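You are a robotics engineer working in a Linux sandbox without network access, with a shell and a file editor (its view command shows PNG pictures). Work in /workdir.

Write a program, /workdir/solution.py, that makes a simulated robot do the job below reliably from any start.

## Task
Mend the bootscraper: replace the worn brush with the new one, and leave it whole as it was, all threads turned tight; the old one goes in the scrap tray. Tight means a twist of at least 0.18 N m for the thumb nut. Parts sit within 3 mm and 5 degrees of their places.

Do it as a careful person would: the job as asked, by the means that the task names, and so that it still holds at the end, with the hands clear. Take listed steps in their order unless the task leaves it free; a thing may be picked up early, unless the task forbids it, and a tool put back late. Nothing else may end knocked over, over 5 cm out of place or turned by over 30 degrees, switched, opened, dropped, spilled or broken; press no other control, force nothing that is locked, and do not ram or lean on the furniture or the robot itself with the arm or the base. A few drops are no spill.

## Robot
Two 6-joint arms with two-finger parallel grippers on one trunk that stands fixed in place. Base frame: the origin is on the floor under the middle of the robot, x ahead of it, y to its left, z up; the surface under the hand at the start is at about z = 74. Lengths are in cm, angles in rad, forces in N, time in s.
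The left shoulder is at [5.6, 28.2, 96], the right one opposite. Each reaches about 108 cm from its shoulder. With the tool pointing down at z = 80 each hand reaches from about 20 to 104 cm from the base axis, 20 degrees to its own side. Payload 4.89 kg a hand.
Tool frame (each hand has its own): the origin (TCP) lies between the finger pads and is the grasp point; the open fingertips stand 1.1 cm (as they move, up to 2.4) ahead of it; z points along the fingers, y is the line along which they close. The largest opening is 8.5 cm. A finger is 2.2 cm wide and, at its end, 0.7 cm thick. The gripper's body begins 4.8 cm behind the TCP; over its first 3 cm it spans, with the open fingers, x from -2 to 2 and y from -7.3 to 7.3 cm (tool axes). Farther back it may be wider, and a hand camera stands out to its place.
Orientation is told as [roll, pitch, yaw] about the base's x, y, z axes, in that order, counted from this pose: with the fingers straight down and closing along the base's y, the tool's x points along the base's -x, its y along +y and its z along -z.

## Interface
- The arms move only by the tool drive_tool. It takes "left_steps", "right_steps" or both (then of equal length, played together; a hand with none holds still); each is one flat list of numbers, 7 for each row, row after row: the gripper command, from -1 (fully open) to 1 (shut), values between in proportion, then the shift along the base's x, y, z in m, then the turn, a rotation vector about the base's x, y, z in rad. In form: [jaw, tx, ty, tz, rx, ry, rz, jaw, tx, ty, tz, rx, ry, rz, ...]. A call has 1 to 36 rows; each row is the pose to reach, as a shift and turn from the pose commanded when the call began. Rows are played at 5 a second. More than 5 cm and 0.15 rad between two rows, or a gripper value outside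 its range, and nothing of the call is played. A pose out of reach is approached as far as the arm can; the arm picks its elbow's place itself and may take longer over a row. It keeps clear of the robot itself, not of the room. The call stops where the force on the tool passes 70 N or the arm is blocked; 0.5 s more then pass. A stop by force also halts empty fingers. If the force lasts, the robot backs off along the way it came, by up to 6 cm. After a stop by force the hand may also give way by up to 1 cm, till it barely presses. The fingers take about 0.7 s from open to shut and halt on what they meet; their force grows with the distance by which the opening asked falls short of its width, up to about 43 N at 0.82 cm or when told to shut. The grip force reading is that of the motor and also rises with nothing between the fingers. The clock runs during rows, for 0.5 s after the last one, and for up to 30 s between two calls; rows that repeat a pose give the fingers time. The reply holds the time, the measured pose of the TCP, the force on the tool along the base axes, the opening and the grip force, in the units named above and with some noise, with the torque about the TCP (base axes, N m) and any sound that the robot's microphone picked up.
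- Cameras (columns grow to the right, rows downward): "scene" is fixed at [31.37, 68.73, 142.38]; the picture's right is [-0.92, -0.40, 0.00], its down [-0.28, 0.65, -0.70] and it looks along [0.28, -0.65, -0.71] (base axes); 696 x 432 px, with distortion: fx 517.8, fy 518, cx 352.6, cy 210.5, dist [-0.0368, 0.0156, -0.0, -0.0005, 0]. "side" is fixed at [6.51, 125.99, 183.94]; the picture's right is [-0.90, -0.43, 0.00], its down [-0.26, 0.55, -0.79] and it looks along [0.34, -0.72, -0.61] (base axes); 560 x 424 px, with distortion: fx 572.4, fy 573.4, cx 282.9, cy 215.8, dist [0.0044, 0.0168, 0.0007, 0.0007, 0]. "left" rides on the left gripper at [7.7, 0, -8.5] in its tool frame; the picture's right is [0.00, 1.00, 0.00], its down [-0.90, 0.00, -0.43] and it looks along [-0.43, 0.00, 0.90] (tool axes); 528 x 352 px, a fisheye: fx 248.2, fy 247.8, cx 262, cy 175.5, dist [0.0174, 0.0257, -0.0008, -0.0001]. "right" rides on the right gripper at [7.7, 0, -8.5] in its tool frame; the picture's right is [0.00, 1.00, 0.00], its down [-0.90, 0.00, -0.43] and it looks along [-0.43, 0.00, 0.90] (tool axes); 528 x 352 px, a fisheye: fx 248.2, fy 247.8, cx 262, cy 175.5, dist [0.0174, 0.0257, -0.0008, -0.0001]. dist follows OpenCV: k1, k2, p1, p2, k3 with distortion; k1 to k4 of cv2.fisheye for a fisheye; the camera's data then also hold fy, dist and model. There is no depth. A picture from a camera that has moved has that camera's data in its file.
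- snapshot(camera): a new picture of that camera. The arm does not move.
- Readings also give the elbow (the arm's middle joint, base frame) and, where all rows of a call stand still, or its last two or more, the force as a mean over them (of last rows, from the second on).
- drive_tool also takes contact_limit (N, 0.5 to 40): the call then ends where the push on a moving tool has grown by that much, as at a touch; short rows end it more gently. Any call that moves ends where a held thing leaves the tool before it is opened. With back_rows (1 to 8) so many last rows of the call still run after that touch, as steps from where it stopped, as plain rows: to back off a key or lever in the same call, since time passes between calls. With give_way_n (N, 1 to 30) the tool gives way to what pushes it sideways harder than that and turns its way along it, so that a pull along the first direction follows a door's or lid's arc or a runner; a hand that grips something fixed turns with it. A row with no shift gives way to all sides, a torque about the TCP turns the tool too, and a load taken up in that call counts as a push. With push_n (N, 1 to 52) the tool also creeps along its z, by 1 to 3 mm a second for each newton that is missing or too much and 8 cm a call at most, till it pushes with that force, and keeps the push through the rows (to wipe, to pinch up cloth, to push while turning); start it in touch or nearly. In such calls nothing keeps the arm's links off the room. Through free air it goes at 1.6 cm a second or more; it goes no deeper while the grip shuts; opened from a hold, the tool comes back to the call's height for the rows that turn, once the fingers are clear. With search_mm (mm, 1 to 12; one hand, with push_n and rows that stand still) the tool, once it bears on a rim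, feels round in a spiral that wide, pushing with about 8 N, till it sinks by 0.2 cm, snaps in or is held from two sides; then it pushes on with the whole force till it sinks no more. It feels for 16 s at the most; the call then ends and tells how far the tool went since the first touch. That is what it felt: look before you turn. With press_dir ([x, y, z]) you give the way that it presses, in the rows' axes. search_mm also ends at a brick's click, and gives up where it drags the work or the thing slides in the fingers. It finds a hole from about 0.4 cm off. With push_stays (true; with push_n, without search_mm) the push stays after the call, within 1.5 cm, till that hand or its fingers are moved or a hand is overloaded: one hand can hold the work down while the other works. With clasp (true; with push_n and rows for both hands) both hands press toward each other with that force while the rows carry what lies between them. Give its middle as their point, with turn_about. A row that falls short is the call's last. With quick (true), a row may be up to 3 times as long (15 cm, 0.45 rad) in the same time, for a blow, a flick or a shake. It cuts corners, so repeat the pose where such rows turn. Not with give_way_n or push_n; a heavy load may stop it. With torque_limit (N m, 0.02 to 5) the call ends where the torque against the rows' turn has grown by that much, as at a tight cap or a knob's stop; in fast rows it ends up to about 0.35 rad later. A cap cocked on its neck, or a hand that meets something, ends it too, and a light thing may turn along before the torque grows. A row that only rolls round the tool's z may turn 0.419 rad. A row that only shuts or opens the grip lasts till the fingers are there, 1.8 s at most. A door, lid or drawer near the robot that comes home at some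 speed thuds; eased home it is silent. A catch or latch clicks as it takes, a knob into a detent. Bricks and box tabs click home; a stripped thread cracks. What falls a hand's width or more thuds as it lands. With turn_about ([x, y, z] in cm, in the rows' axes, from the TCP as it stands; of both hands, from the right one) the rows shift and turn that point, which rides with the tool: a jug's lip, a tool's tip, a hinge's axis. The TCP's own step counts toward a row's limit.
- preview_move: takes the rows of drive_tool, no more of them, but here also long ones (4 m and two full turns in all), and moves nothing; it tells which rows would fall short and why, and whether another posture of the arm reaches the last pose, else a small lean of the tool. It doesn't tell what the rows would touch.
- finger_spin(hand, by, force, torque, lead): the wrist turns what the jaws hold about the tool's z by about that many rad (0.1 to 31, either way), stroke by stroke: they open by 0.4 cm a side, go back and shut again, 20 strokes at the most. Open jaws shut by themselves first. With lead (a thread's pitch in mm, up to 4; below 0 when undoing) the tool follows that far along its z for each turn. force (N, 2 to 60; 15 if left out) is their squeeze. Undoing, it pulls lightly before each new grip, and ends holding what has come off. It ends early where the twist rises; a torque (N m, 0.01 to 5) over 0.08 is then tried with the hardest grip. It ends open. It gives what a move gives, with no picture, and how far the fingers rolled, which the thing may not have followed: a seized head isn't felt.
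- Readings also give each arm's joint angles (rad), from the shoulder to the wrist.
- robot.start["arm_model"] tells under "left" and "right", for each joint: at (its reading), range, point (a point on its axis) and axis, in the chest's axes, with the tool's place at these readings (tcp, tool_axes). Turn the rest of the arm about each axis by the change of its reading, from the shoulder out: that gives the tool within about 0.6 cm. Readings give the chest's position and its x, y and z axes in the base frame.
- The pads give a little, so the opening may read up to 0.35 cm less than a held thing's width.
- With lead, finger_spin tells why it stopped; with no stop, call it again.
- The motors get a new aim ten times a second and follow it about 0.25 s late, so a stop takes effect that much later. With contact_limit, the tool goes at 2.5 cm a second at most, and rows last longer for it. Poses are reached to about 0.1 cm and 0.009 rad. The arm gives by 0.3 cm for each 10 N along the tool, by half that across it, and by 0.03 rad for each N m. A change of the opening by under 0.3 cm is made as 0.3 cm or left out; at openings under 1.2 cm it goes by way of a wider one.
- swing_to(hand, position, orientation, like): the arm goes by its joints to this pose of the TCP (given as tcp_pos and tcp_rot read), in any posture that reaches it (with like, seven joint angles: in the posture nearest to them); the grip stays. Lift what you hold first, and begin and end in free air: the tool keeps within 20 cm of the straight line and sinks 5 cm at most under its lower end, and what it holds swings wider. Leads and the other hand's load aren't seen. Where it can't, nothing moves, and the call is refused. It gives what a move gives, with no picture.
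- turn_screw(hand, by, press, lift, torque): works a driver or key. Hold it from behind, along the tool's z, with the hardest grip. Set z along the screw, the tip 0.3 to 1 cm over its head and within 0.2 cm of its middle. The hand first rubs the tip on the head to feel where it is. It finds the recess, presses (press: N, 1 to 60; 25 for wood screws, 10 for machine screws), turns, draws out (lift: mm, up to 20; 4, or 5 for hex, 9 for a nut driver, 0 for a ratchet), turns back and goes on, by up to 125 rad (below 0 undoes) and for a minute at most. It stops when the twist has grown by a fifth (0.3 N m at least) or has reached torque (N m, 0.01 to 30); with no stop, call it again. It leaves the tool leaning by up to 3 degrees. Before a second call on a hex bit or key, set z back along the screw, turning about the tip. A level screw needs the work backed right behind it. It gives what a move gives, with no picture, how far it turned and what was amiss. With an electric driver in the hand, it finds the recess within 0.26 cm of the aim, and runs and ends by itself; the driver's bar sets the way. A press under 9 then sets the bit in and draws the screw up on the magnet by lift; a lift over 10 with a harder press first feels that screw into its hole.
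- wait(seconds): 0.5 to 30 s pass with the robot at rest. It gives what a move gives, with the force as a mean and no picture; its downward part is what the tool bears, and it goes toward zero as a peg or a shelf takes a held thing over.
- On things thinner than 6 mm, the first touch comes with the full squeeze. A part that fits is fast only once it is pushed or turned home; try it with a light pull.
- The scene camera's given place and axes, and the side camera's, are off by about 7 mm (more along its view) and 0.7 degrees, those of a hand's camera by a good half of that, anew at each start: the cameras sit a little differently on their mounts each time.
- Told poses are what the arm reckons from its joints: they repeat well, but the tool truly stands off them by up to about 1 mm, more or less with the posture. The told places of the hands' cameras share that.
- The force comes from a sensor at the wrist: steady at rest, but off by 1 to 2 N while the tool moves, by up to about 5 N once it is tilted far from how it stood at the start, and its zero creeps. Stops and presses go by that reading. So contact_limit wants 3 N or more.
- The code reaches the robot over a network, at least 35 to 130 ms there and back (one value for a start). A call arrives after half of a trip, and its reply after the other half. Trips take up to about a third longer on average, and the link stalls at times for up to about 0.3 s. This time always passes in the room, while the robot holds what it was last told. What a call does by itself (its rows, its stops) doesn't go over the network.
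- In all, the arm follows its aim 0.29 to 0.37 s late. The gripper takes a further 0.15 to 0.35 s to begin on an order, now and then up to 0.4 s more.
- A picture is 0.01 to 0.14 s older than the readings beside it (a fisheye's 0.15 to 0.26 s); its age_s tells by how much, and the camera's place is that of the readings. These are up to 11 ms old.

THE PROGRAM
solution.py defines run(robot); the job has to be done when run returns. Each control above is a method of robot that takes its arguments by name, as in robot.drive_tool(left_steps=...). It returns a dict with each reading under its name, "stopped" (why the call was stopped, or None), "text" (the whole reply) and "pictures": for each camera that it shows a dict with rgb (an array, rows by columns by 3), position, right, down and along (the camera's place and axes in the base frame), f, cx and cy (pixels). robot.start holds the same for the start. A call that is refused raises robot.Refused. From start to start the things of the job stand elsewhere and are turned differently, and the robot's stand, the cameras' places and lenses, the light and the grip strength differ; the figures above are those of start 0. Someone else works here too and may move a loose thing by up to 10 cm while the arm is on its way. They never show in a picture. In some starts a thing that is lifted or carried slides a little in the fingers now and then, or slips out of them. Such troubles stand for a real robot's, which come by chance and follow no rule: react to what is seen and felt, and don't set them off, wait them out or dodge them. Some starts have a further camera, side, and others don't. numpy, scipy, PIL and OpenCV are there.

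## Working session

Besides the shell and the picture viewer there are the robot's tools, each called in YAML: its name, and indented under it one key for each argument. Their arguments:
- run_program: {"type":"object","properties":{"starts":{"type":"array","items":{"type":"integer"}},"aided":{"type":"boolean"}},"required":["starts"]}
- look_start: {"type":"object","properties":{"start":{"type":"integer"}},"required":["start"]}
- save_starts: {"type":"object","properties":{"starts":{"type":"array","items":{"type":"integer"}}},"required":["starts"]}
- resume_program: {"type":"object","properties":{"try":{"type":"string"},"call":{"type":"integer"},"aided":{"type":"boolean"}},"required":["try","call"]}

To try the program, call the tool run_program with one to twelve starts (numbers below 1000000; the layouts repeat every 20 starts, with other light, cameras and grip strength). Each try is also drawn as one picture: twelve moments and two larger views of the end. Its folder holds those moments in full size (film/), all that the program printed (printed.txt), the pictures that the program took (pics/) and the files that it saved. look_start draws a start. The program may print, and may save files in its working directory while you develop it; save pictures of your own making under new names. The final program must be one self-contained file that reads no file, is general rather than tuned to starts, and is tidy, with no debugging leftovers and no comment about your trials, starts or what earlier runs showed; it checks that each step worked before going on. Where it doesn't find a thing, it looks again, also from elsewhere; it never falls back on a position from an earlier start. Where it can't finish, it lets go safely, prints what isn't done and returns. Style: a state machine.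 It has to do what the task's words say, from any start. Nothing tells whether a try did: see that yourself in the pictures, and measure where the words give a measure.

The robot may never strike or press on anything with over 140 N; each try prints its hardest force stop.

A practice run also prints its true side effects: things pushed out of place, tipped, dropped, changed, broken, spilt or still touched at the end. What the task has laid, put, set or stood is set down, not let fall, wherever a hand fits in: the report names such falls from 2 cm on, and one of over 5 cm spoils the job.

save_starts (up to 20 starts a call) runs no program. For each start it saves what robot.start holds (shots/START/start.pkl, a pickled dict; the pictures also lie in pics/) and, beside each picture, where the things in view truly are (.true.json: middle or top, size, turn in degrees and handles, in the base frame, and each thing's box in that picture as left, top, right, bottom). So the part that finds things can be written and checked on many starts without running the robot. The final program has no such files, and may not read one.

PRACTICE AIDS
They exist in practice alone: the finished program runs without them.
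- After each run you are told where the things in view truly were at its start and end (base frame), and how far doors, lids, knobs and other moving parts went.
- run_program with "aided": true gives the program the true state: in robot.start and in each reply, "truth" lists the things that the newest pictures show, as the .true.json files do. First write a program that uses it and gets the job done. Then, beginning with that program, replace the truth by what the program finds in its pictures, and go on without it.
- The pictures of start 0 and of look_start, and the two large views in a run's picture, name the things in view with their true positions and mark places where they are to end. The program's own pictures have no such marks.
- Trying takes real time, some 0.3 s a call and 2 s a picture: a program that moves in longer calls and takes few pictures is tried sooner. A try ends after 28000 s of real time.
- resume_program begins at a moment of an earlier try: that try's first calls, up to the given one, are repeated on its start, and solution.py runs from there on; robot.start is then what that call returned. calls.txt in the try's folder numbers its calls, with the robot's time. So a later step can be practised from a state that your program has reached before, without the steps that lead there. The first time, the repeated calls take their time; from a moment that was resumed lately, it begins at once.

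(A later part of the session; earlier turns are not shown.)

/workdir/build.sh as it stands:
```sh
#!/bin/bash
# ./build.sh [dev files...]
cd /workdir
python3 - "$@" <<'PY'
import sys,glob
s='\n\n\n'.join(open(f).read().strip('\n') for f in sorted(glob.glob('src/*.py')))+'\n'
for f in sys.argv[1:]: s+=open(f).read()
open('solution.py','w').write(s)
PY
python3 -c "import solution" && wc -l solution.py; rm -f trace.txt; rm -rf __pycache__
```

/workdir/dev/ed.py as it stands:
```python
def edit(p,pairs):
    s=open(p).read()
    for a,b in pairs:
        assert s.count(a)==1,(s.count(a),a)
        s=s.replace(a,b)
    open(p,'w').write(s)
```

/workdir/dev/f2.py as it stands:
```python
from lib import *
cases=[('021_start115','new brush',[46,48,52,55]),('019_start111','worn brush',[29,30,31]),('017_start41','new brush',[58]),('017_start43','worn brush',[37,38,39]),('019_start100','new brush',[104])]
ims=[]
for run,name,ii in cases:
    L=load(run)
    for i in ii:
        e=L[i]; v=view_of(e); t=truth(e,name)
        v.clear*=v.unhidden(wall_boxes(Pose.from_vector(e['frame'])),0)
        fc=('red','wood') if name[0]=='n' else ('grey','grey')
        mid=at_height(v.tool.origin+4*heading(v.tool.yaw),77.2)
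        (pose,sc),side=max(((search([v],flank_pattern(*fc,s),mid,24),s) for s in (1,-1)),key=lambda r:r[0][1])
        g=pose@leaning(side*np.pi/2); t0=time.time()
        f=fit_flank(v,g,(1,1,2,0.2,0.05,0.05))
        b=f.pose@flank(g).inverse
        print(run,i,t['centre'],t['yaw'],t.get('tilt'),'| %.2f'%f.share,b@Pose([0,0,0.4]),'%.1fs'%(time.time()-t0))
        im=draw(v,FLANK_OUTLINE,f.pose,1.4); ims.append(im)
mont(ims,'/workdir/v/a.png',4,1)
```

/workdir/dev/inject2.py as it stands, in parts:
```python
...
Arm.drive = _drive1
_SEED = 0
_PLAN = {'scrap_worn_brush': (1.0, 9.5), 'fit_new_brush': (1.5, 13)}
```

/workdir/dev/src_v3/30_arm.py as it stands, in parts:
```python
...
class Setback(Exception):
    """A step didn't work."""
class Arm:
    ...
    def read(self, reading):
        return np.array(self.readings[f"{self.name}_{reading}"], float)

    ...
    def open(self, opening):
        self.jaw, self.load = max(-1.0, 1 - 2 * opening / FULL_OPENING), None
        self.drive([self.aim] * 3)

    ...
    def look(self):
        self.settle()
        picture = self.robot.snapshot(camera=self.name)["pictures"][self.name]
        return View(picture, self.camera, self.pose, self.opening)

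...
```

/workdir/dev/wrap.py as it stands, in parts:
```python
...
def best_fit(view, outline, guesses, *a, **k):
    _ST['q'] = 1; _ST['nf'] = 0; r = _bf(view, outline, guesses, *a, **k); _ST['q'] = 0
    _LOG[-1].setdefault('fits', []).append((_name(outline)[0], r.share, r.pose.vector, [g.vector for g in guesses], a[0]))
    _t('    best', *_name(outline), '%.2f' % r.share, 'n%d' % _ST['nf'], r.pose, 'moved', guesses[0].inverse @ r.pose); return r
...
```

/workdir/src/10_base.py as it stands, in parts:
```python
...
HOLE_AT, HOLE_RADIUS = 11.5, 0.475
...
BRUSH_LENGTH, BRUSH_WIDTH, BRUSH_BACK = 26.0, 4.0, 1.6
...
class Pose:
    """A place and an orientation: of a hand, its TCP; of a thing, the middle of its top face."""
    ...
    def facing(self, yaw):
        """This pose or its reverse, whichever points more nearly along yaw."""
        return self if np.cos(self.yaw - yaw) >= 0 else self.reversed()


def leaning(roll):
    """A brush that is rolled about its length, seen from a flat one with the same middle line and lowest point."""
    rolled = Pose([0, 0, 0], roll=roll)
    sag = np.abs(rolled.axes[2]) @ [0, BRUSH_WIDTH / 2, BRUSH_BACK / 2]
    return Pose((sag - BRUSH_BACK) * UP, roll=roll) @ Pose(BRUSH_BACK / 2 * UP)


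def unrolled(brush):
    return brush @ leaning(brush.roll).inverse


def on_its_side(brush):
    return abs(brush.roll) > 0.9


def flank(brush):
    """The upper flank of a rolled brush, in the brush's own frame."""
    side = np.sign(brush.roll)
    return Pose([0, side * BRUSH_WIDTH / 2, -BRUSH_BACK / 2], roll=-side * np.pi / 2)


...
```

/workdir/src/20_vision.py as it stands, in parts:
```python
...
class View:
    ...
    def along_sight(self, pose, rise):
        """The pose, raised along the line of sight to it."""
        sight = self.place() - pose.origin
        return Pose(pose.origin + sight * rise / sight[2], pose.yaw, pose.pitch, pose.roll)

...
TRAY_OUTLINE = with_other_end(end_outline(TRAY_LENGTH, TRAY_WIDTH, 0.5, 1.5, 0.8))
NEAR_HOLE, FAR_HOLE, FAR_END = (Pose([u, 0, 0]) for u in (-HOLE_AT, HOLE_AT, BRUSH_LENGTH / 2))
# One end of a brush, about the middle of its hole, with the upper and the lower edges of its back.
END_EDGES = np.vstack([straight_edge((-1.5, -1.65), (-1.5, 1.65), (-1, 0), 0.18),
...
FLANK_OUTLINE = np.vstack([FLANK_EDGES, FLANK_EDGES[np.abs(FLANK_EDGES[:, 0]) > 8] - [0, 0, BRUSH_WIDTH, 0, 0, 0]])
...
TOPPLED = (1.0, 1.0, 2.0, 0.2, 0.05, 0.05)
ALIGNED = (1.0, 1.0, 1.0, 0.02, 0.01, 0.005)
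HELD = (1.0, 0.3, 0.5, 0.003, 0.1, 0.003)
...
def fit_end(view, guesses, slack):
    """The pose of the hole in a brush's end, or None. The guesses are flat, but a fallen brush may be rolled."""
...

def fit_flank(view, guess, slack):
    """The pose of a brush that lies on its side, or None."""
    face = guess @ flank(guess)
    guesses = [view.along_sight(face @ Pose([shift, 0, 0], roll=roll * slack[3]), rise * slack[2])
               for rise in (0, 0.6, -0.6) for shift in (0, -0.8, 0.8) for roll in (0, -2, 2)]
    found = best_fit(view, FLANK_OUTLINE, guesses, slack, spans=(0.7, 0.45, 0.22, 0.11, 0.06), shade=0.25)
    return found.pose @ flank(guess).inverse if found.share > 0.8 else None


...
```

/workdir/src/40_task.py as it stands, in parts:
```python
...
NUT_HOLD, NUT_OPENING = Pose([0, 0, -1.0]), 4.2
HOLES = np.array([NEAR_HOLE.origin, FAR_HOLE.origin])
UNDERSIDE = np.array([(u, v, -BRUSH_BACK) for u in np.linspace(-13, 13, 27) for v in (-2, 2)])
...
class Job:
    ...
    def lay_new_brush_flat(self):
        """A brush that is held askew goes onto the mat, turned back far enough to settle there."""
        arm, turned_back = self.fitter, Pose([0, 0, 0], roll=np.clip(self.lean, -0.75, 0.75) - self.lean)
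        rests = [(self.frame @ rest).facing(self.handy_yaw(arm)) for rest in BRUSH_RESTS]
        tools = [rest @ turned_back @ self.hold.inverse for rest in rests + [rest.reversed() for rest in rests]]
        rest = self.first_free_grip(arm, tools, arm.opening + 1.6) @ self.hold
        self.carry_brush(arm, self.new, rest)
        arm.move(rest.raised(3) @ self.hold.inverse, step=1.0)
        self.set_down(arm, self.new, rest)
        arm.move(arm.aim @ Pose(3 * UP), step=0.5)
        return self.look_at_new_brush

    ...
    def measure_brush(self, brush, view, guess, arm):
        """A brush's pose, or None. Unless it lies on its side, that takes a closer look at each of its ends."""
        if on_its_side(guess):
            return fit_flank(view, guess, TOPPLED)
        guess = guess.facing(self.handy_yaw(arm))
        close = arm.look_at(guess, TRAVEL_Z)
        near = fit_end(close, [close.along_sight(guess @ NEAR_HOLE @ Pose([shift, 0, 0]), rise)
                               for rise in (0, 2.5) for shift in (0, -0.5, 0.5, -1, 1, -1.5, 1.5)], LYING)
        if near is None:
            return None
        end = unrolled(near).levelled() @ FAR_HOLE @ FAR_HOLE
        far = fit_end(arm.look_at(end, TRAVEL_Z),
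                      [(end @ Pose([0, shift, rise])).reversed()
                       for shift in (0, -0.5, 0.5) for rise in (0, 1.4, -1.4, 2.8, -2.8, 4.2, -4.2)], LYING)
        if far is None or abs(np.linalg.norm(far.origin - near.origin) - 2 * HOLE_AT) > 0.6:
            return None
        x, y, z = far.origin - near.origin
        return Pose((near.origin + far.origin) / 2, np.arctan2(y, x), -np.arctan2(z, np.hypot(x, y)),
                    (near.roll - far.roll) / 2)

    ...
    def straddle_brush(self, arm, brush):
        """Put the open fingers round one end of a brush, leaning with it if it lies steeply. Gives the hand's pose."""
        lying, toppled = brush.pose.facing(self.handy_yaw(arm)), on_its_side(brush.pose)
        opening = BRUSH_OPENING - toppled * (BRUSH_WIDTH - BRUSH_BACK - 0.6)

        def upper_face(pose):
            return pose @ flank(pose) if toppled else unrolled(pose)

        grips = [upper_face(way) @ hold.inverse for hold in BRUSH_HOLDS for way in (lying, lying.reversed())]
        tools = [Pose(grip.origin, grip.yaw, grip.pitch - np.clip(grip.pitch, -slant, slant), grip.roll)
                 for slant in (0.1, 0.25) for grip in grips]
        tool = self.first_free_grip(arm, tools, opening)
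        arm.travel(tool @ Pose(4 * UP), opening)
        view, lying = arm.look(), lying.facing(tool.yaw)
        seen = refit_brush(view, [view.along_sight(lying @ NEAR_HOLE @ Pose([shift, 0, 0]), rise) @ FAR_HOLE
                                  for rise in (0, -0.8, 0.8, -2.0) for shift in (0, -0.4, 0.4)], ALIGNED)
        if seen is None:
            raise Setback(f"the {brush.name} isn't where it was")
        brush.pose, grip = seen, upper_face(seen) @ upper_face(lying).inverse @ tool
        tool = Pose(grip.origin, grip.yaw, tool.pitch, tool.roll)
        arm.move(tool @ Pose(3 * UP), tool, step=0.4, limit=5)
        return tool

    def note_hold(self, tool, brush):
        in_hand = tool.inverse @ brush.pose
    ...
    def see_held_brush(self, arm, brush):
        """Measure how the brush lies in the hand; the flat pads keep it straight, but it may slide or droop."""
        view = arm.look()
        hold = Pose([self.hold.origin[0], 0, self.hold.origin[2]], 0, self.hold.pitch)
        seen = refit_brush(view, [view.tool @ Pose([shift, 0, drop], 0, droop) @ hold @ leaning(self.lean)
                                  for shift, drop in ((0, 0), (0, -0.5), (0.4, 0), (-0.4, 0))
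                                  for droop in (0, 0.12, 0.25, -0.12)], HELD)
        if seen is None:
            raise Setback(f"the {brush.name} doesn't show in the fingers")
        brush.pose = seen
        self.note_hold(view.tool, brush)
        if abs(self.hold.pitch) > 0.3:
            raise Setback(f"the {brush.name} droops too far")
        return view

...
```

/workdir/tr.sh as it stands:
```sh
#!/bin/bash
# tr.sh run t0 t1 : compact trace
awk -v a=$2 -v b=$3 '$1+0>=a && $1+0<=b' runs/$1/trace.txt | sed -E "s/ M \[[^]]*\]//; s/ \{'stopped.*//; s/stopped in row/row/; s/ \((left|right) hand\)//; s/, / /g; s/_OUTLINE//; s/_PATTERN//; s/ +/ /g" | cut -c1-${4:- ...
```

View /workdir/v/a.png

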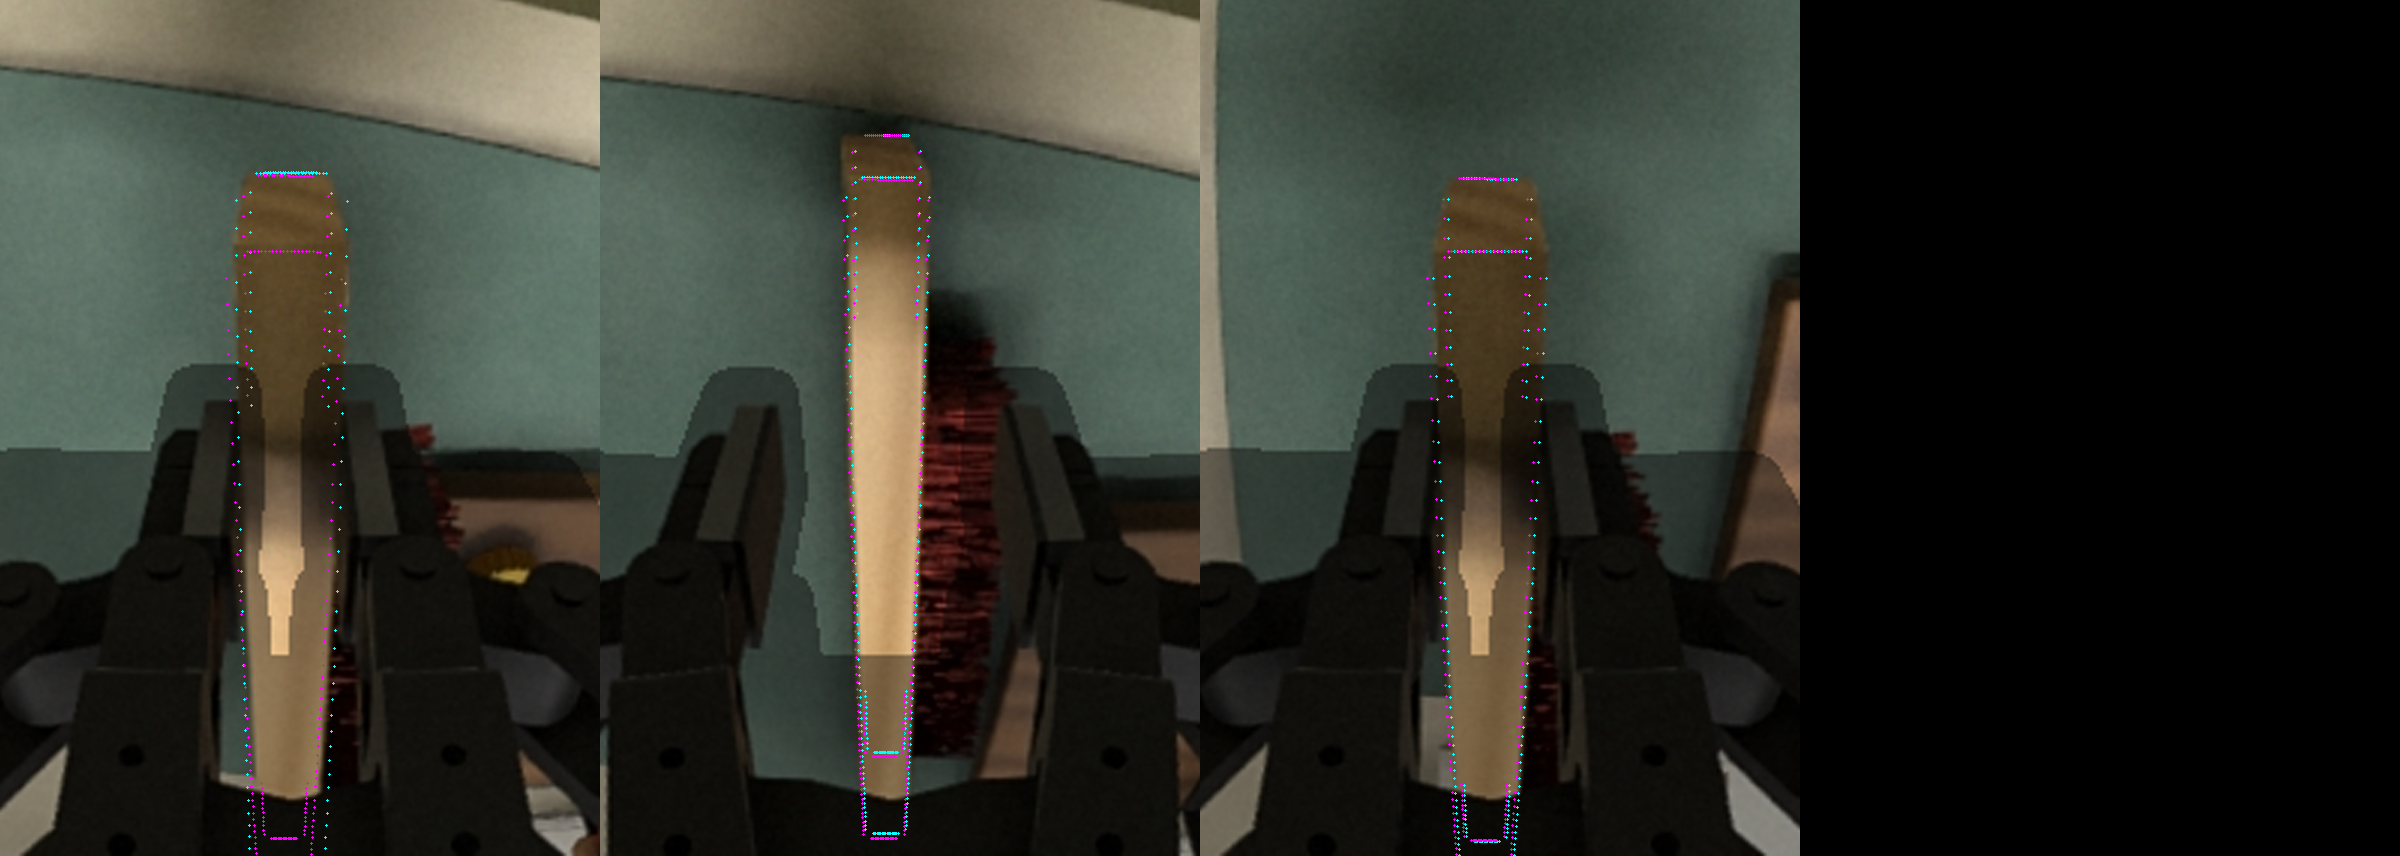

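```bash
cd /workdir && python3 - <<'E'
import sys; sys.path.insert(0,'dev')
from ed import edit
s=open('src/20_vision.py').read()
s=s[:s.index('def fit_flank')]
s+='''def fit_flank(view, guesses, slack, least):
    """The pose of a brush that lies on its side, or None."""
    face = flank(guesses[0])
    found = best_fit(view, FLANK_OUTLINE, [guess @ face for guess in guesses], slack,
                     spans=(0.7, 0.45, 0.22, 0.11, 0.06), shade=0.25)
    return found.pose @ face.inverse if found.share > least else None


def refit_brush(view, guesses, slack):
    """The pose of a brush from a close view of its near end, or None."""
    if on_its_side(guesses[0]):
        return fit_flank(view, guesses[:1], slack, 0.65)
    end = fit_end(view, [unrolled(guess) @ NEAR_HOLE for guess in guesses], slack)
    return None if end is None else end @ FAR_HOLE
'''
open('src/20_vision.py','w').write(s)
edit('src/40_task.py',[
('''            return fit_flank(view, guess, TOPPLED)
''','''            return fit_flank(view, [view.along_sight(guess @ Pose([shift, 0, 0]), rise)
                                    for rise in (0, 1.2, -1.2) for shift in (0, -0.8, 0.8)], TOPPLED, 0.85)
'''),
('''        """A brush that is held askew goes onto the mat, turned back far enough to settle there."""
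        arm, turned_back = self.fitter, Pose([0, 0, 0], roll=np.clip(self.lean, -0.75, 0.75) - self.lean)
''','''        """A brush that is held askew goes onto the mat, held end first, and turned back enough to settle flat."""
        arm = self.fitter
        turned_back = Pose([0, 0, 0], pitch=-0.03, roll=np.clip(self.lean, -0.6, 0.6) - self.lean)
'''),
])
E
./build.sh dev/wrap.py dev/resume.py; cd dev; sed -i 's/^        v.clear\*=.*$//; s/^        fc=.*$/        P=NEW_BRUSH_PATTERNS if name[0]=="n" else WORN_BRUSH_PATTERNS/; s/flank_pattern(\*fc,s)/P[s*np.pi\/2]/; s/^        f=fit_flank.*$/        b=fit_flank(v,[v.along_sight(g@Pose([sh,0,0]),r) for r in (0,1.2,-1.2) for sh in (0,-.8,.8)],TOPPLED,0.85)/; /b=f.pose/d; s/f.share,b@Pose(\[0,0,0.4\])/sc,b and b@Pose([0,0,0.4])/; /draw(/d; /^mont/d' f2.py; python3 f2.py
```

```text
1438 solution.py
021_start115 46 [58.4, -9.2, 79.2] 95.0 66 | 0.93 [58.40 -9.13 79.27 | -67.1 -0.3 95.12] 0.3s
021_start115 48 [58.4, -9.2, 79.2] 95.0 66 | 0.95 [58.41 -9.12 79.25 | -67.0 -0.3 95.01] 0.0s
021_start115 52 [58.4, -9.2, 79.2] 95.0 66 | 0.92 [58.41 -9.09 79.19 | -68.0 0.7 94.90] 0.1s
021_start115 55 [58.4, -9.2, 79.2] 95.0 66 | 0.89 [58.64 -8.90 78.75 | -68.5 -1.6 96.03] 0.1s
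019_start111 29 [67.7, 1.4, 78.6] -92.0 95 | 0.97 [67.70 1.38 78.51 | 94.6 0.2 88.16] 0.1s
019_start111 30 [67.7, 1.4, 78.6] -92.0 95 | 0.98 [67.80 1.27 78.13 | 91.9 1.6 88.12] 0.1s
019_start111 31 [67.7, 1.4, 78.6] -92.0 95 | 0.88 [67.70 1.43 78.48 | 94.3 0.7 88.15] 0.0s
017_start41 58 [59.8, -24.0, 78.6] 83.0 95 | 0.97 [60.11 -24.14 78.58 | 84.0 -1.0 83.27] 0.0s
017_start43 37 [53.4, 13.8, 76.6] -172.0 95 | 0.96 [52.33 13.37 77.47 | -98.9 -2.6 7.22] 0.7s
017_start43 38 [53.4, 13.8, 76.6] -172.0 95 | 0.96 [52.79 13.78 76.85 | -93.2 -2.3 7.68] 0.2s
017_start43 39 [53.4, 13.8, 76.6] -172.0 95 | 0.84 [53.37 13.98 76.75 | -89.6 -2.1 7.71] 0.2s
019_start100 104 [54.8, -8.2, 79.3] -98.0 61 | 0.99 [54.81 -8.25 79.53 | -62.8 0.9 81.86] 0.1s
```

resume_program:
  try: "021_start115"
  call: 171
  aided: true

```text
start 115: the program ran to its end; ended at 671 s after 147 calls; force stops 0; side effects: none; picture: runs/024_start115/film.png
truly, at the start (base frame, cm): scraper frame middle [60.7, -3.0, 79.8], turned -86.0 degrees; new brush middle [55.3, -28.5, 76.6], turned 20.0 degrees; thumb nut middle [61.6, -14.5, 79.0], turned -86.0 degrees; worn brush middle [60.7, -3.0, 78.6], turned -86.0 degrees; scrap tray top [59.6, 28.3, 75.0], turned -2.0 degrees; scrap tray middle [59.6, 28.3, 75.9], turned -2.0 degrees; scraper leaflet middle [87.3, -6.1, 87.3], turned -90.0 degrees; scraper kit board middle [58.7, 2.3, 74.3], turned -92.0 degrees
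truly, at the end (base frame, cm): scraper frame middle [60.7, -3.0, 79.8], turned -86.0 degrees; new brush middle [60.8, -3.0, 78.6], turned 94.0 degrees; thumb nut middle [55.5, -15.9, 77.4], turned -86.0 degrees; worn brush middle [59.6, 28.2, 77.0], turned -2.0 degrees; scrap tray top [59.6, 28.3, 75.0], turned -2.0 degrees; scrap tray middle [59.6, 28.3, 75.9], turned -2.0 degrees; scraper kit board middle [58.7, 2.3, 74.3], turned -92.0 degrees; scraper leaflet middle [87.3, -6.1, 87.3], turned -90.0 degrees
548 fit_new_brush: the new brush isn't where it was
670 Not done: the nut isn't tightened on the new brush
```

```bash
cd /workdir && ./tr.sh 024_start115 508 530 190 | grep -E "drive|TRUTH" | cut -c1-150; for r in 019_start111 017_start41 017_start43 019_start100; do echo $r; grep -A3 -E "INJECTED|droops" runs/$r/trace.txt | grep -E "PRINT|#|>>" | cut -c1-130; done; python3 dev/mkresume.py 018_start108 462 look_at_worn_brush look_at_new_brush && ./build.sh dev/wrap.py dev/resume.py
```

```text
 508.5 TRUTH new brush [62.1 -24.8 82.3] 4.0 90
 511.3 #41 drive r 10 [53.65 -29.4 80.74] [0.969 -0.032 0.061] F [3.5 2.0 3.6] w 1.6 42.3 
 512.8 #42 drive r 4 co5 [53.57 -29.32 79.72] [0.967 -0.031 0.061] F [3.3 1.4 3.9] w 1.6 42.6 
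 516.1 #43 drive r 13 co4 [53.58 -29.39 78.26] [0.967 -0.031 0.061] F [3.1 1.6 3.3] w 1.6 42.9 
 517.4 #44 drive r 13 co4 [53.59 -29.4 78.23] [0.971 -0.03 0.061] F [3.5 2.5 6.0] w 1.6 42.5 row 3: TOUCH
 519.0 #45 drive r 3 [53.59 -29.4 78.23] [0.97 -0.03 0.07] F [3.2 1.4 4.7] w 3.12 0.2 
 521.4 #46 drive r 8 [53.72 -31.92 79.88] [0.968 -0.03 0.07] F [3.4 2.0 4.0] w 3.12 0.0 
 523.0 #47 drive r 5 [53.64 -31.89 89.53] [0.968 -0.03 0.07] F [3.4 1.8 4.5] w 3.12 0.0 
 527.1 #48 drive r 17 [60.96 -6.99 98.97] [-0.001 0.004 1.644] F [-0.3 -0.7 0.4] w 8.52 0.0 
 528.2 TRUTH new brush [62.3 -27.1 76.6] 4.0 0
 529.6 #51 drive r 3 [60.85 -5.29 91.51] [-0.001 0.004 1.644] F [-0.3 -0.3 1.0] w 8.52 0.1 
019_start111
 374.9 PRINT INJECTED scrap_worn_brush [-10.54 -0.03 5.31 | -0.0 -0.1 -0.14]
 374.9 PRINT scrap_worn_brush: the left hand lost what it held
 376.7  #110 drive l 3  [64.38, 9.74, 82.79] [0.0, 0.007, -1.487] F [-0.2, 0.6, 0.5] M [-0.03, -0.01, 0.03] w 1.48 0.0  
 376.7 >> look_at_worn_brush
017_start41
 276.8 PRINT INJECTED drop in lay_nut_aside at [12.43 -5.67 6.77 | 0.0 -0.1 -172.98] w 0.0
 276.8 PRINT lay_nut_aside: the right hand lost what it held
 278.4  #63 drive r 3  [50.74, -22.79, 83.37] [0.0, -0.002, 1.428] F [0.1, -0.3, 0.2] M [0.05, 0.02, 0.0] w 1.48 0.0  
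 278.4 >> look_at_nut_to_remove
 348.6 PRINT INJECTED drop in scrap_worn_brush at [-28.89 -16.16 6.12 | 0.1 0.6 65.61] w 0.0
 348.6 PRINT scrap_worn_brush: the left hand lost what it held
 350.3  #110 drive l 3  [51.46, 19.84, 82.72] [0.002, 0.011, -0.691] F [0.5, -0.2, 0.4] M [0.01, 0.09, 0.0] w 1.48 0.0  
 350.3 >> look_at_worn_brush
 483.4 PRINT INJECTED drop in fit_new_brush at [20.20 0.36 6.52 | -1.0 0.1 179.60] w 0.0
 483.4 PRINT fit_new_brush: the right hand lost what it held
 485.5  #207 drive r 3  [54.52, -31.87, 83.15] [-0.019, 0.002, 1.3] F [-0.4, -0.1, 0.2] M [0.0, -0.06, 0.01] w 1.48 0.0  
 485.5 >> look_at_new_brush
017_start43
 321.2 PRINT INJECTED drop in lay_nut_aside at [12.22 -4.57 6.70 | -0.1 0.2 -161.01] w 0.0
 321.2 PRINT lay_nut_aside: the right hand lost what it held
 322.8  #64 drive r 3  [55.69, -18.02, 83.3] [-0.001, 0.004, 2.03] F [0.4, 0.9, 0.3] M [-0.12, 0.07, 0.0] w 1.49 0.2  
 322.8 >> look_at_nut_to_remove
 445.2 PRINT INJECTED drop in scrap_worn_brush at [-15.06 -9.99 13.17 | -0.0 0.1 112.99] w 0.0
 445.2 PRINT scrap_worn_brush: the left hand lost what it held
 446.8  #142 drive l 3  [46.84, 8.35, 89.77] [0.0, 0.002, 0.529] F [0.1, -1.0, -0.3] M [0.17, 0.02, 0.0] w 1.49 0.0  
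 446.8 >> look_at_worn_brush
019_start100
 466.9 PRINT INJECTED scrap_worn_brush [-5.69 -0.04 5.28 | 0.1 -0.0 -0.29]
 573.1 PRINT INJECTED fit_new_brush [14.38 -0.04 5.36 | -0.0 -0.1 -179.83]
 573.1 PRINT fit_new_brush: the right hand lost what it held
 574.9  #181 drive r 3  [56.93, -17.51, 82.79] [0.0, 0.012, 1.428] F [-1.1, 0.3, 1.7] M [-0.03, -0.17, -0.02] w 1.52 0.7  
 574.9 >> look_at_new_brush
 651.4 PRINT fit_new_brush: the new brush droops too far
 656.6  #228 drive r 21 co4 [56.7, -17.96, 79.72] [0.0, 0.003, 1.428] F [-1.1, 0.9, -1.2] M [-0.25, -0.14, -0.01] w 3.99 32.9  
 659.3  #229 drive r 20 co4 [56.73, -17.97, 78.19] [0.0, -0.002, 1.428] F [-1.2, 0.7, 0.2] M [-0.1, -0.18, -0.02] w 3.99 32.3 stop
 661.1  #230 drive r 3  [56.72, -17.97, 78.19] [0.0, -0.002, 1.428] F [-1.4, 0.8, 0.0] M [-0.14, -0.2, -0.01] w 5.51 0.0  
 701.2 PRINT fit_new_brush: the new brush droops too far
 706.4  #256 drive r 21 co4 [56.65, -17.91, 79.76] [0.002, 0.005, 1.422] F [-1.1, 0.4, -1.2] M [-0.17, -0.13, -0.01] w 3.99 32.7  
 709.1  #257 drive r 20 co4 [56.66, -17.92, 78.23] [0.002, 0.002, 1.422] F [-1.5, 0.7, 1.2] M [-0.19, -0.18, 0.0] w 3.99 32.8 stop
 711.5  #258 drive r 3  [56.66, -17.93, 78.23] [0.002, 0.002, 1.422] F [-1.4, 0.4, 0.3] M [-0.07, -0.2, -0.01] w 5.51 0.0  
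 906.9 PRINT fit_new_brush: the new brush droops too far
 912.3  #374 drive r 21 co4 [56.51, -17.69, 79.68] [-0.002, 0.0, 1.447] F [-1.2, 0.7, -0.9] M [-0.22, -0.13, 0.0] w 3.99 32.3  
 914.9  #375 drive r 20 co4 [56.51, -17.67, 78.26] [-0.002, -0.005, 1.447] F [-1.1, 0.5, -0.1] M [-0.15, -0.15, 0.01] w 3.99 32.5 
 916.7  #376 drive r 3  [56.51, -17.67, 78.26] [-0.002, -0.003, 1.447] F [-1.3, 0.5, -0.2] M [-0.08, -0.12, 0.0] w 5.51 0.0  
1438 solution.py
```

resume_program:
  try: "018_start108"
  call: 118
  aided: true

```text
start 108: the program ran to its end; ended at 589 s after 68 calls; force stops 0; side effects: none; picture: runs/025_start108/film.png
truly, at the start (base frame, cm): scraper frame middle [50.8, -14.9, 79.8], turned -90.0 degrees; new brush middle [48.9, -39.7, 76.6], turned 29.0 degrees; thumb nut middle [50.8, -26.4, 79.0], turned -90.0 degrees; worn brush middle [50.8, -14.9, 78.6], turned -90.0 degrees; scrap tray top [53.5, 13.1, 75.0], turned 2.0 degrees; scrap tray middle [53.5, 13.1, 75.9], turned 2.0 degrees; scraper kit board middle [54.6, -12.9, 74.3], turned -88.0 degrees; scraper leaflet middle [85.9, -10.1, 87.3], turned -88.0 degrees
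truly, at the end (base frame, cm): scraper frame middle [50.8, -14.9, 79.8], turned -90.0 degrees; new brush middle [48.9, -39.6, 76.6], turned 29.0 degrees; thumb nut middle [44.7, -27.3, 77.4], turned 15.0 degrees; worn brush middle [54.3, 11.7, 77.0], turned 2.0 degrees; scrap tray top [53.5, 13.1, 75.0], turned 2.0 degrees; scrap tray middle [53.5, 13.1, 75.9], turned 2.0 degrees; scraper kit board middle [54.6, -12.9, 74.3], turned -88.0 degrees; scraper leaflet middle [85.9, -10.1, 87.3], turned -88.0 degrees
510 scrap_worn_brush: the left hand lost what it held
588 Not done: the new brush isn't fitted; the nut isn't tightened on the new brush
```

```bash
cd /workdir && ./tr.sh 025_start108 475 590 190 | grep -E "drive|TRUTH|hold|PRINT|>" | grep -v "w 8.5" | cut -c1-150
```

```text
 489.4 >> scrap_worn_brush
 489.4 > pick_brush left worn brush
 489.4 > straddle_brush left worn brush
 495.2 #20 drive l 6 [49.2 -1.4 89.53] [-0.002 0.0 -1.614] F [-0.3 -0.6 0.0] w 5.6 0.1 
 499.0 #21 drive l 8 co6 [49.22 -1.43 82.57] [-0.002 0.002 -1.614] F [0.3 -1.3 0.5] w 5.6 0.1 
 506.5 #24 drive l 11 co5 [49.15 -1.36 79.0] [-0.002 0.002 -1.614] F [0.5 -1.1 0.8] w 5.6 0.0 
 508.5 #25 drive l 3 [49.15 -1.36 79.01] [-0.002 0.002 -1.611] F [-0.1 -1.0 0.8] w 4.09 38.5 
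 510.2 #26 drive l 11 co8 [49.15 -1.36 80.87] [-0.002 0.0 -1.609] F [0.3 -0.4 0.1] w 1.93 1.5 row 6: the held thing left the tool
 510.2 PRINT scrap_worn_brush: the left hand lost what it held
 512.0 #27 drive l 3 [49.1 -1.34 80.83] [-0.002 0.0 -1.609] F [-0.2 -0.7 -0.2] w 3.39 0.0 
 512.0 >> look_at_worn_brush
 512.0 > find left tray
 513.6 #28 drive l 4 [49.14 -1.38 89.54] [-0.002 0.0 -1.609] F [-0.9 -0.1 0.2] w 3.39 0.1 
 518.6 TRUTH worn brush [48.1 -11.6 78.8] -89.0 85
 518.6 > find left worn brush
 523.7 >> scrap_worn_brush
 523.7 > pick_brush left worn brush
 523.7 > straddle_brush left worn brush
 526.3 #35 drive l 4 [49.31 -2.68 89.47] [0.002 -0.005 -1.548] F [-0.6 -0.5 0.0] w 3.74 0.0 
 529.0 #36 drive l 6 co6 [49.34 -2.68 85.43] [-0.019 -0.007 -1.548] F [0.3 -0.6 0.3] w 3.74 0.1 
 533.7 #39 drive l 12 co5 [49.33 -2.78 81.5] [-0.023 0.0 -1.548] F [0.4 -0.7 0.0] w 3.74 0.0 
 535.5 #40 drive l 3 [49.33 -2.78 81.51] [-0.025 0.0 -1.548] F [0.2 -0.9 0.6] w 1.61 38.8 
 538.5 #41 drive l 11 co8 [49.32 -2.78 85.19] [-0.023 0.003 -1.548] F [-0.3 -0.6 -1.8] w 1.61 39.0 
 539.7 TRUTH worn brush [48.3 -11.6 82.6] -89.0 88
 539.7 hold [8.84 0.03 -3.27 | 0.0 -0.5 -0.01]
 539.7 > carry_brush left worn brush [53.48 13.04 76.60 | 0.0 0.0 2.26]
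 546.1 #44 drive l 15 co6 [50.95 9.19 85.24] [0.001 0.009 -1.575] F [-0.7 -1.4 -2.0] w 1.61 39.0 
 547.3 TRUTH worn brush [49.7 0.4 82.5] -90.0 90
 547.3 hold [8.83 0.02 -3.06 | 0.0 -0.9 0.02]
 553.8 #47 drive l 15 co6 [41.26 16.35 85.08] [-0.002 0.018 -0.979] F [0.7 -0.6 -1.1] w 1.61 38.7 
 554.9 TRUTH worn brush [45.1 8.5 81.5] -56.0 90
 554.9 hold [8.44 -0.06 -2.35 | -0.0 2.0 0.01]
 559.2 #50 drive l 15 co6 [41.32 15.14 83.94] [0.0 -0.038 -0.353] F [-0.4 -0.5 -1.5] w 1.61 39.1 
 560.4 TRUTH worn brush [49.2 11.0 80.9] -20.0 90
 560.4 hold [7.95 0.02 -2.36 | 0.0 -3.8 0.02]
 563.9 #53 drive l 10 co6 [45.69 12.7 84.76] [-0.003 0.065 0.035] F [-0.1 -1.3 -1.0] w 1.61 39.0 
 565.2 TRUTH worn brush [54.2 11.8 80.8] 2.0 90
 565.2 hold [8.13 0.02 -0.83 | -0.0 -12.3 0.02]
 565.2 > set_down left worn brush [53.48 13.04 76.60 | 0.0 0.0 2.26]
 568.5 #56 drive l 11 co5 [45.76 12.75 81.24] [-0.002 0.192 0.037] F [0.7 -1.4 0.8] w 1.61 39.4 
 572.2 #57 drive l 13 co4 [45.79 12.7 79.79] [-0.001 0.196 0.038] F [0.2 -1.4 -0.7] w 1.61 38.7 row 13: TOUCH
 574.1 #58 drive l 3 [45.78 12.7 79.82] [0.002 0.216 0.038] F [-0.7 -1.5 -1.0] w 3.11 0.1 
 574.1 >> look_at_worn_brush
 574.1 > find left tray
 575.9 #59 drive l 5 [45.73 12.72 89.54] [0.002 0.215 0.038] F [0.7 -1.5 -0.7] w 3.11 0.0 
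 578.8 TRUTH new brush [48.9 -39.6 76.6] 29.0 0
 578.8 TRUTH worn brush [54.3 11.7 77.0] 2.0 95
 578.8 > find left worn brush
 588.8 PRINT Not done: the new brush isn't fitted; the nut isn't tightened on the new brush
```

```bash
cd /workdir && python3 - <<'E'
import sys; sys.path.insert(0,'dev')
from ed import edit
s=open('src/20_vision.py').read()
s=s[:s.index('def refit_brush')].rstrip()+'\n'
open('src/20_vision.py','w').write(s)
edit('src/20_vision.py',[('''NEAR_HOLE, FAR_HOLE, FAR_END = (Pose([u, 0, 0]) for u in (-HOLE_AT, HOLE_AT, BRUSH_LENGTH / 2))
''','')])
edit('src/40_task.py',[
('''HOLES = np.array(''','''NEAR_HOLE, FAR_HOLE, FAR_END = (Pose([u, 0, 0]) for u in (-HOLE_AT, HOLE_AT, BRUSH_LENGTH / 2))
HOLES = np.array('''),
('''        view, lying = arm.look(), lying.facing(tool.yaw)
        seen = refit_brush(view, [view.along_sight(lying @ NEAR_HOLE @ Pose([shift, 0, 0]), rise) @ FAR_HOLE
                                  for rise in (0, -0.8, 0.8, -2.0) for shift in (0, -0.4, 0.4)], ALIGNED)
        if seen is None:
            raise Setback(f"the {brush.name} isn't where it was")
        brush.pose, grip = seen, upper_face(seen) @ upper_face(lying).inverse @ tool
''','''        view, lying = arm.look(), lying.facing(tool.yaw)
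        if toppled:
            seen = fit_flank(view, [lying], ALIGNED, 0.65)
        else:
            seen = fit_end(view, [view.along_sight(unrolled(lying) @ NEAR_HOLE @ Pose([shift, 0, 0]), rise)
                                  for rise in (0, -0.8, 0.8, -2.0) for shift in (0, -0.4, 0.4)], ALIGNED)
        if seen is None:
            raise Setback(f"the {brush.name} isn't where it was")
        brush.pose = seen if toppled else seen @ FAR_HOLE
        grip = upper_face(brush.pose) @ upper_face(lying).inverse @ tool
'''),
('''        view = arm.look()
        hold = Pose([self.hold.origin[0], 0, self.hold.origin[2]], 0, self.hold.pitch)
        seen = refit_brush(view, [view.tool @ Pose([shift, 0, drop], 0, droop) @ hold @ leaning(self.lean)
                                  for shift, drop in ((0, 0), (0, -0.5), (0.4, 0), (-0.4, 0))
                                  for droop in (0, 0.12, 0.25, -0.12)], HELD)
        if seen is None:
            raise Setback(f"the {brush.name} doesn't show in the fingers")
        brush.pose = seen
''','''        view = arm.look()
        hold = Pose([self.hold.origin[0], 0, self.hold.origin[2]], 0, self.hold.pitch)
        brush.pose = view.tool @ hold @ leaning(self.lean)
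        if on_its_side(leaning(self.lean)):
            return view     # edge on, too little of it shows to measure
        end = fit_end(view, [view.tool @ Pose([shift, 0, drop], 0, droop) @ hold @ NEAR_HOLE
                             for shift, drop in ((0, 0), (0, -0.5), (0.4, 0), (-0.4, 0))
                             for droop in (0, 0.12, 0.25, -0.12)], HELD)
        if end is None:
            raise Setback(f"the {brush.name} doesn't show in the fingers")
        brush.pose = end @ FAR_HOLE
'''),
])
E
python3 dev/mkresume.py 019_start100 575 look_at_new_brush look_at_nut_to_fit && ./build.sh dev/wrap.py dev/resume.py
```

```text
1437 solution.py
```

resume_program:
  try: "019_start100"
  call: 181
  aided: true

```text
start 100: the program ran to its end; ended at 684 s after 70 calls; force stops 0; side effects: none; picture: runs/026_start100/film.png
truly, at the start (base frame, cm): scraper frame middle [60.2, 5.3, 79.8], turned -98.0 degrees; new brush middle [58.1, -24.5, 76.6], turned -123.0 degrees; thumb nut middle [58.6, -6.1, 79.0], turned -98.0 degrees; worn brush middle [60.2, 5.3, 78.6], turned -98.0 degrees; scrap tray top [64.1, 34.0, 75.0], turned -2.0 degrees; scrap tray middle [64.1, 34.0, 75.9], turned -2.0 degrees; scraper kit board middle [63.4, 8.0, 74.3], turned -92.0 degrees
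truly, at the end (base frame, cm): scraper frame middle [60.2, 5.3, 79.8], turned -98.0 degrees; new brush middle [60.2, 5.3, 78.6], turned -98.0 degrees; thumb nut middle [52.4, -6.0, 77.4], turned 168.0 degrees; worn brush middle [64.0, 34.0, 77.0], turned -2.0 degrees; scrap tray top [64.1, 34.0, 75.0], turned -2.0 degrees; scrap tray middle [64.1, 34.0, 75.9], turned -2.0 degrees; scraper kit board middle [63.4, 8.0, 74.3], turned -92.0 degrees
683 Not done: the nut isn't tightened on the new brush
```

```bash
cd /workdir && ./tr.sh 026_start100 575 690 190 | grep -E "TRUTH new|hold|PRINT|>>" | cut -c1-120; ./build.sh dev/wrap.py dev/inject2.py; sed -i 's/^_SEED = 0/_SEED = 5/' solution.py; tail -2 solution.py
```

```text
 576.0 TRUTH new brush [58.0 -9.5 80.4] -98.0 17
 576.0 >> look_at_new_brush
 603.4 >> fit_new_brush
 629.0 TRUTH new brush [57.9 -10.5 86.1] -98.0 17
 629.0 hold [8.76 0.07 0.31 | 0.0 -7.5 -0.02]
 637.2 TRUTH new brush [59.8 2.4 82.2] -98.0 1
 637.2 hold [8.78 0.06 0.23 | 0.0 -7.2 -0.02]
 640.9 TRUTH new brush [60.2 5.3 82.4] -98.0 1
 640.9 hold [8.77 0.06 0.30 | -0.0 -7.5 -0.01]
 657.5 >> look_at_new_brush
 662.0 TRUTH new brush [60.2 5.3 78.6] -98.0 0
 683.6 PRINT Not done: the nut isn't tightened on the new brush
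1444 solution.py
_SEED = 5
_PLAN = {'scrap_worn_brush': (1.0, 9.5), 'fit_new_brush': (1.5, 13)}
```

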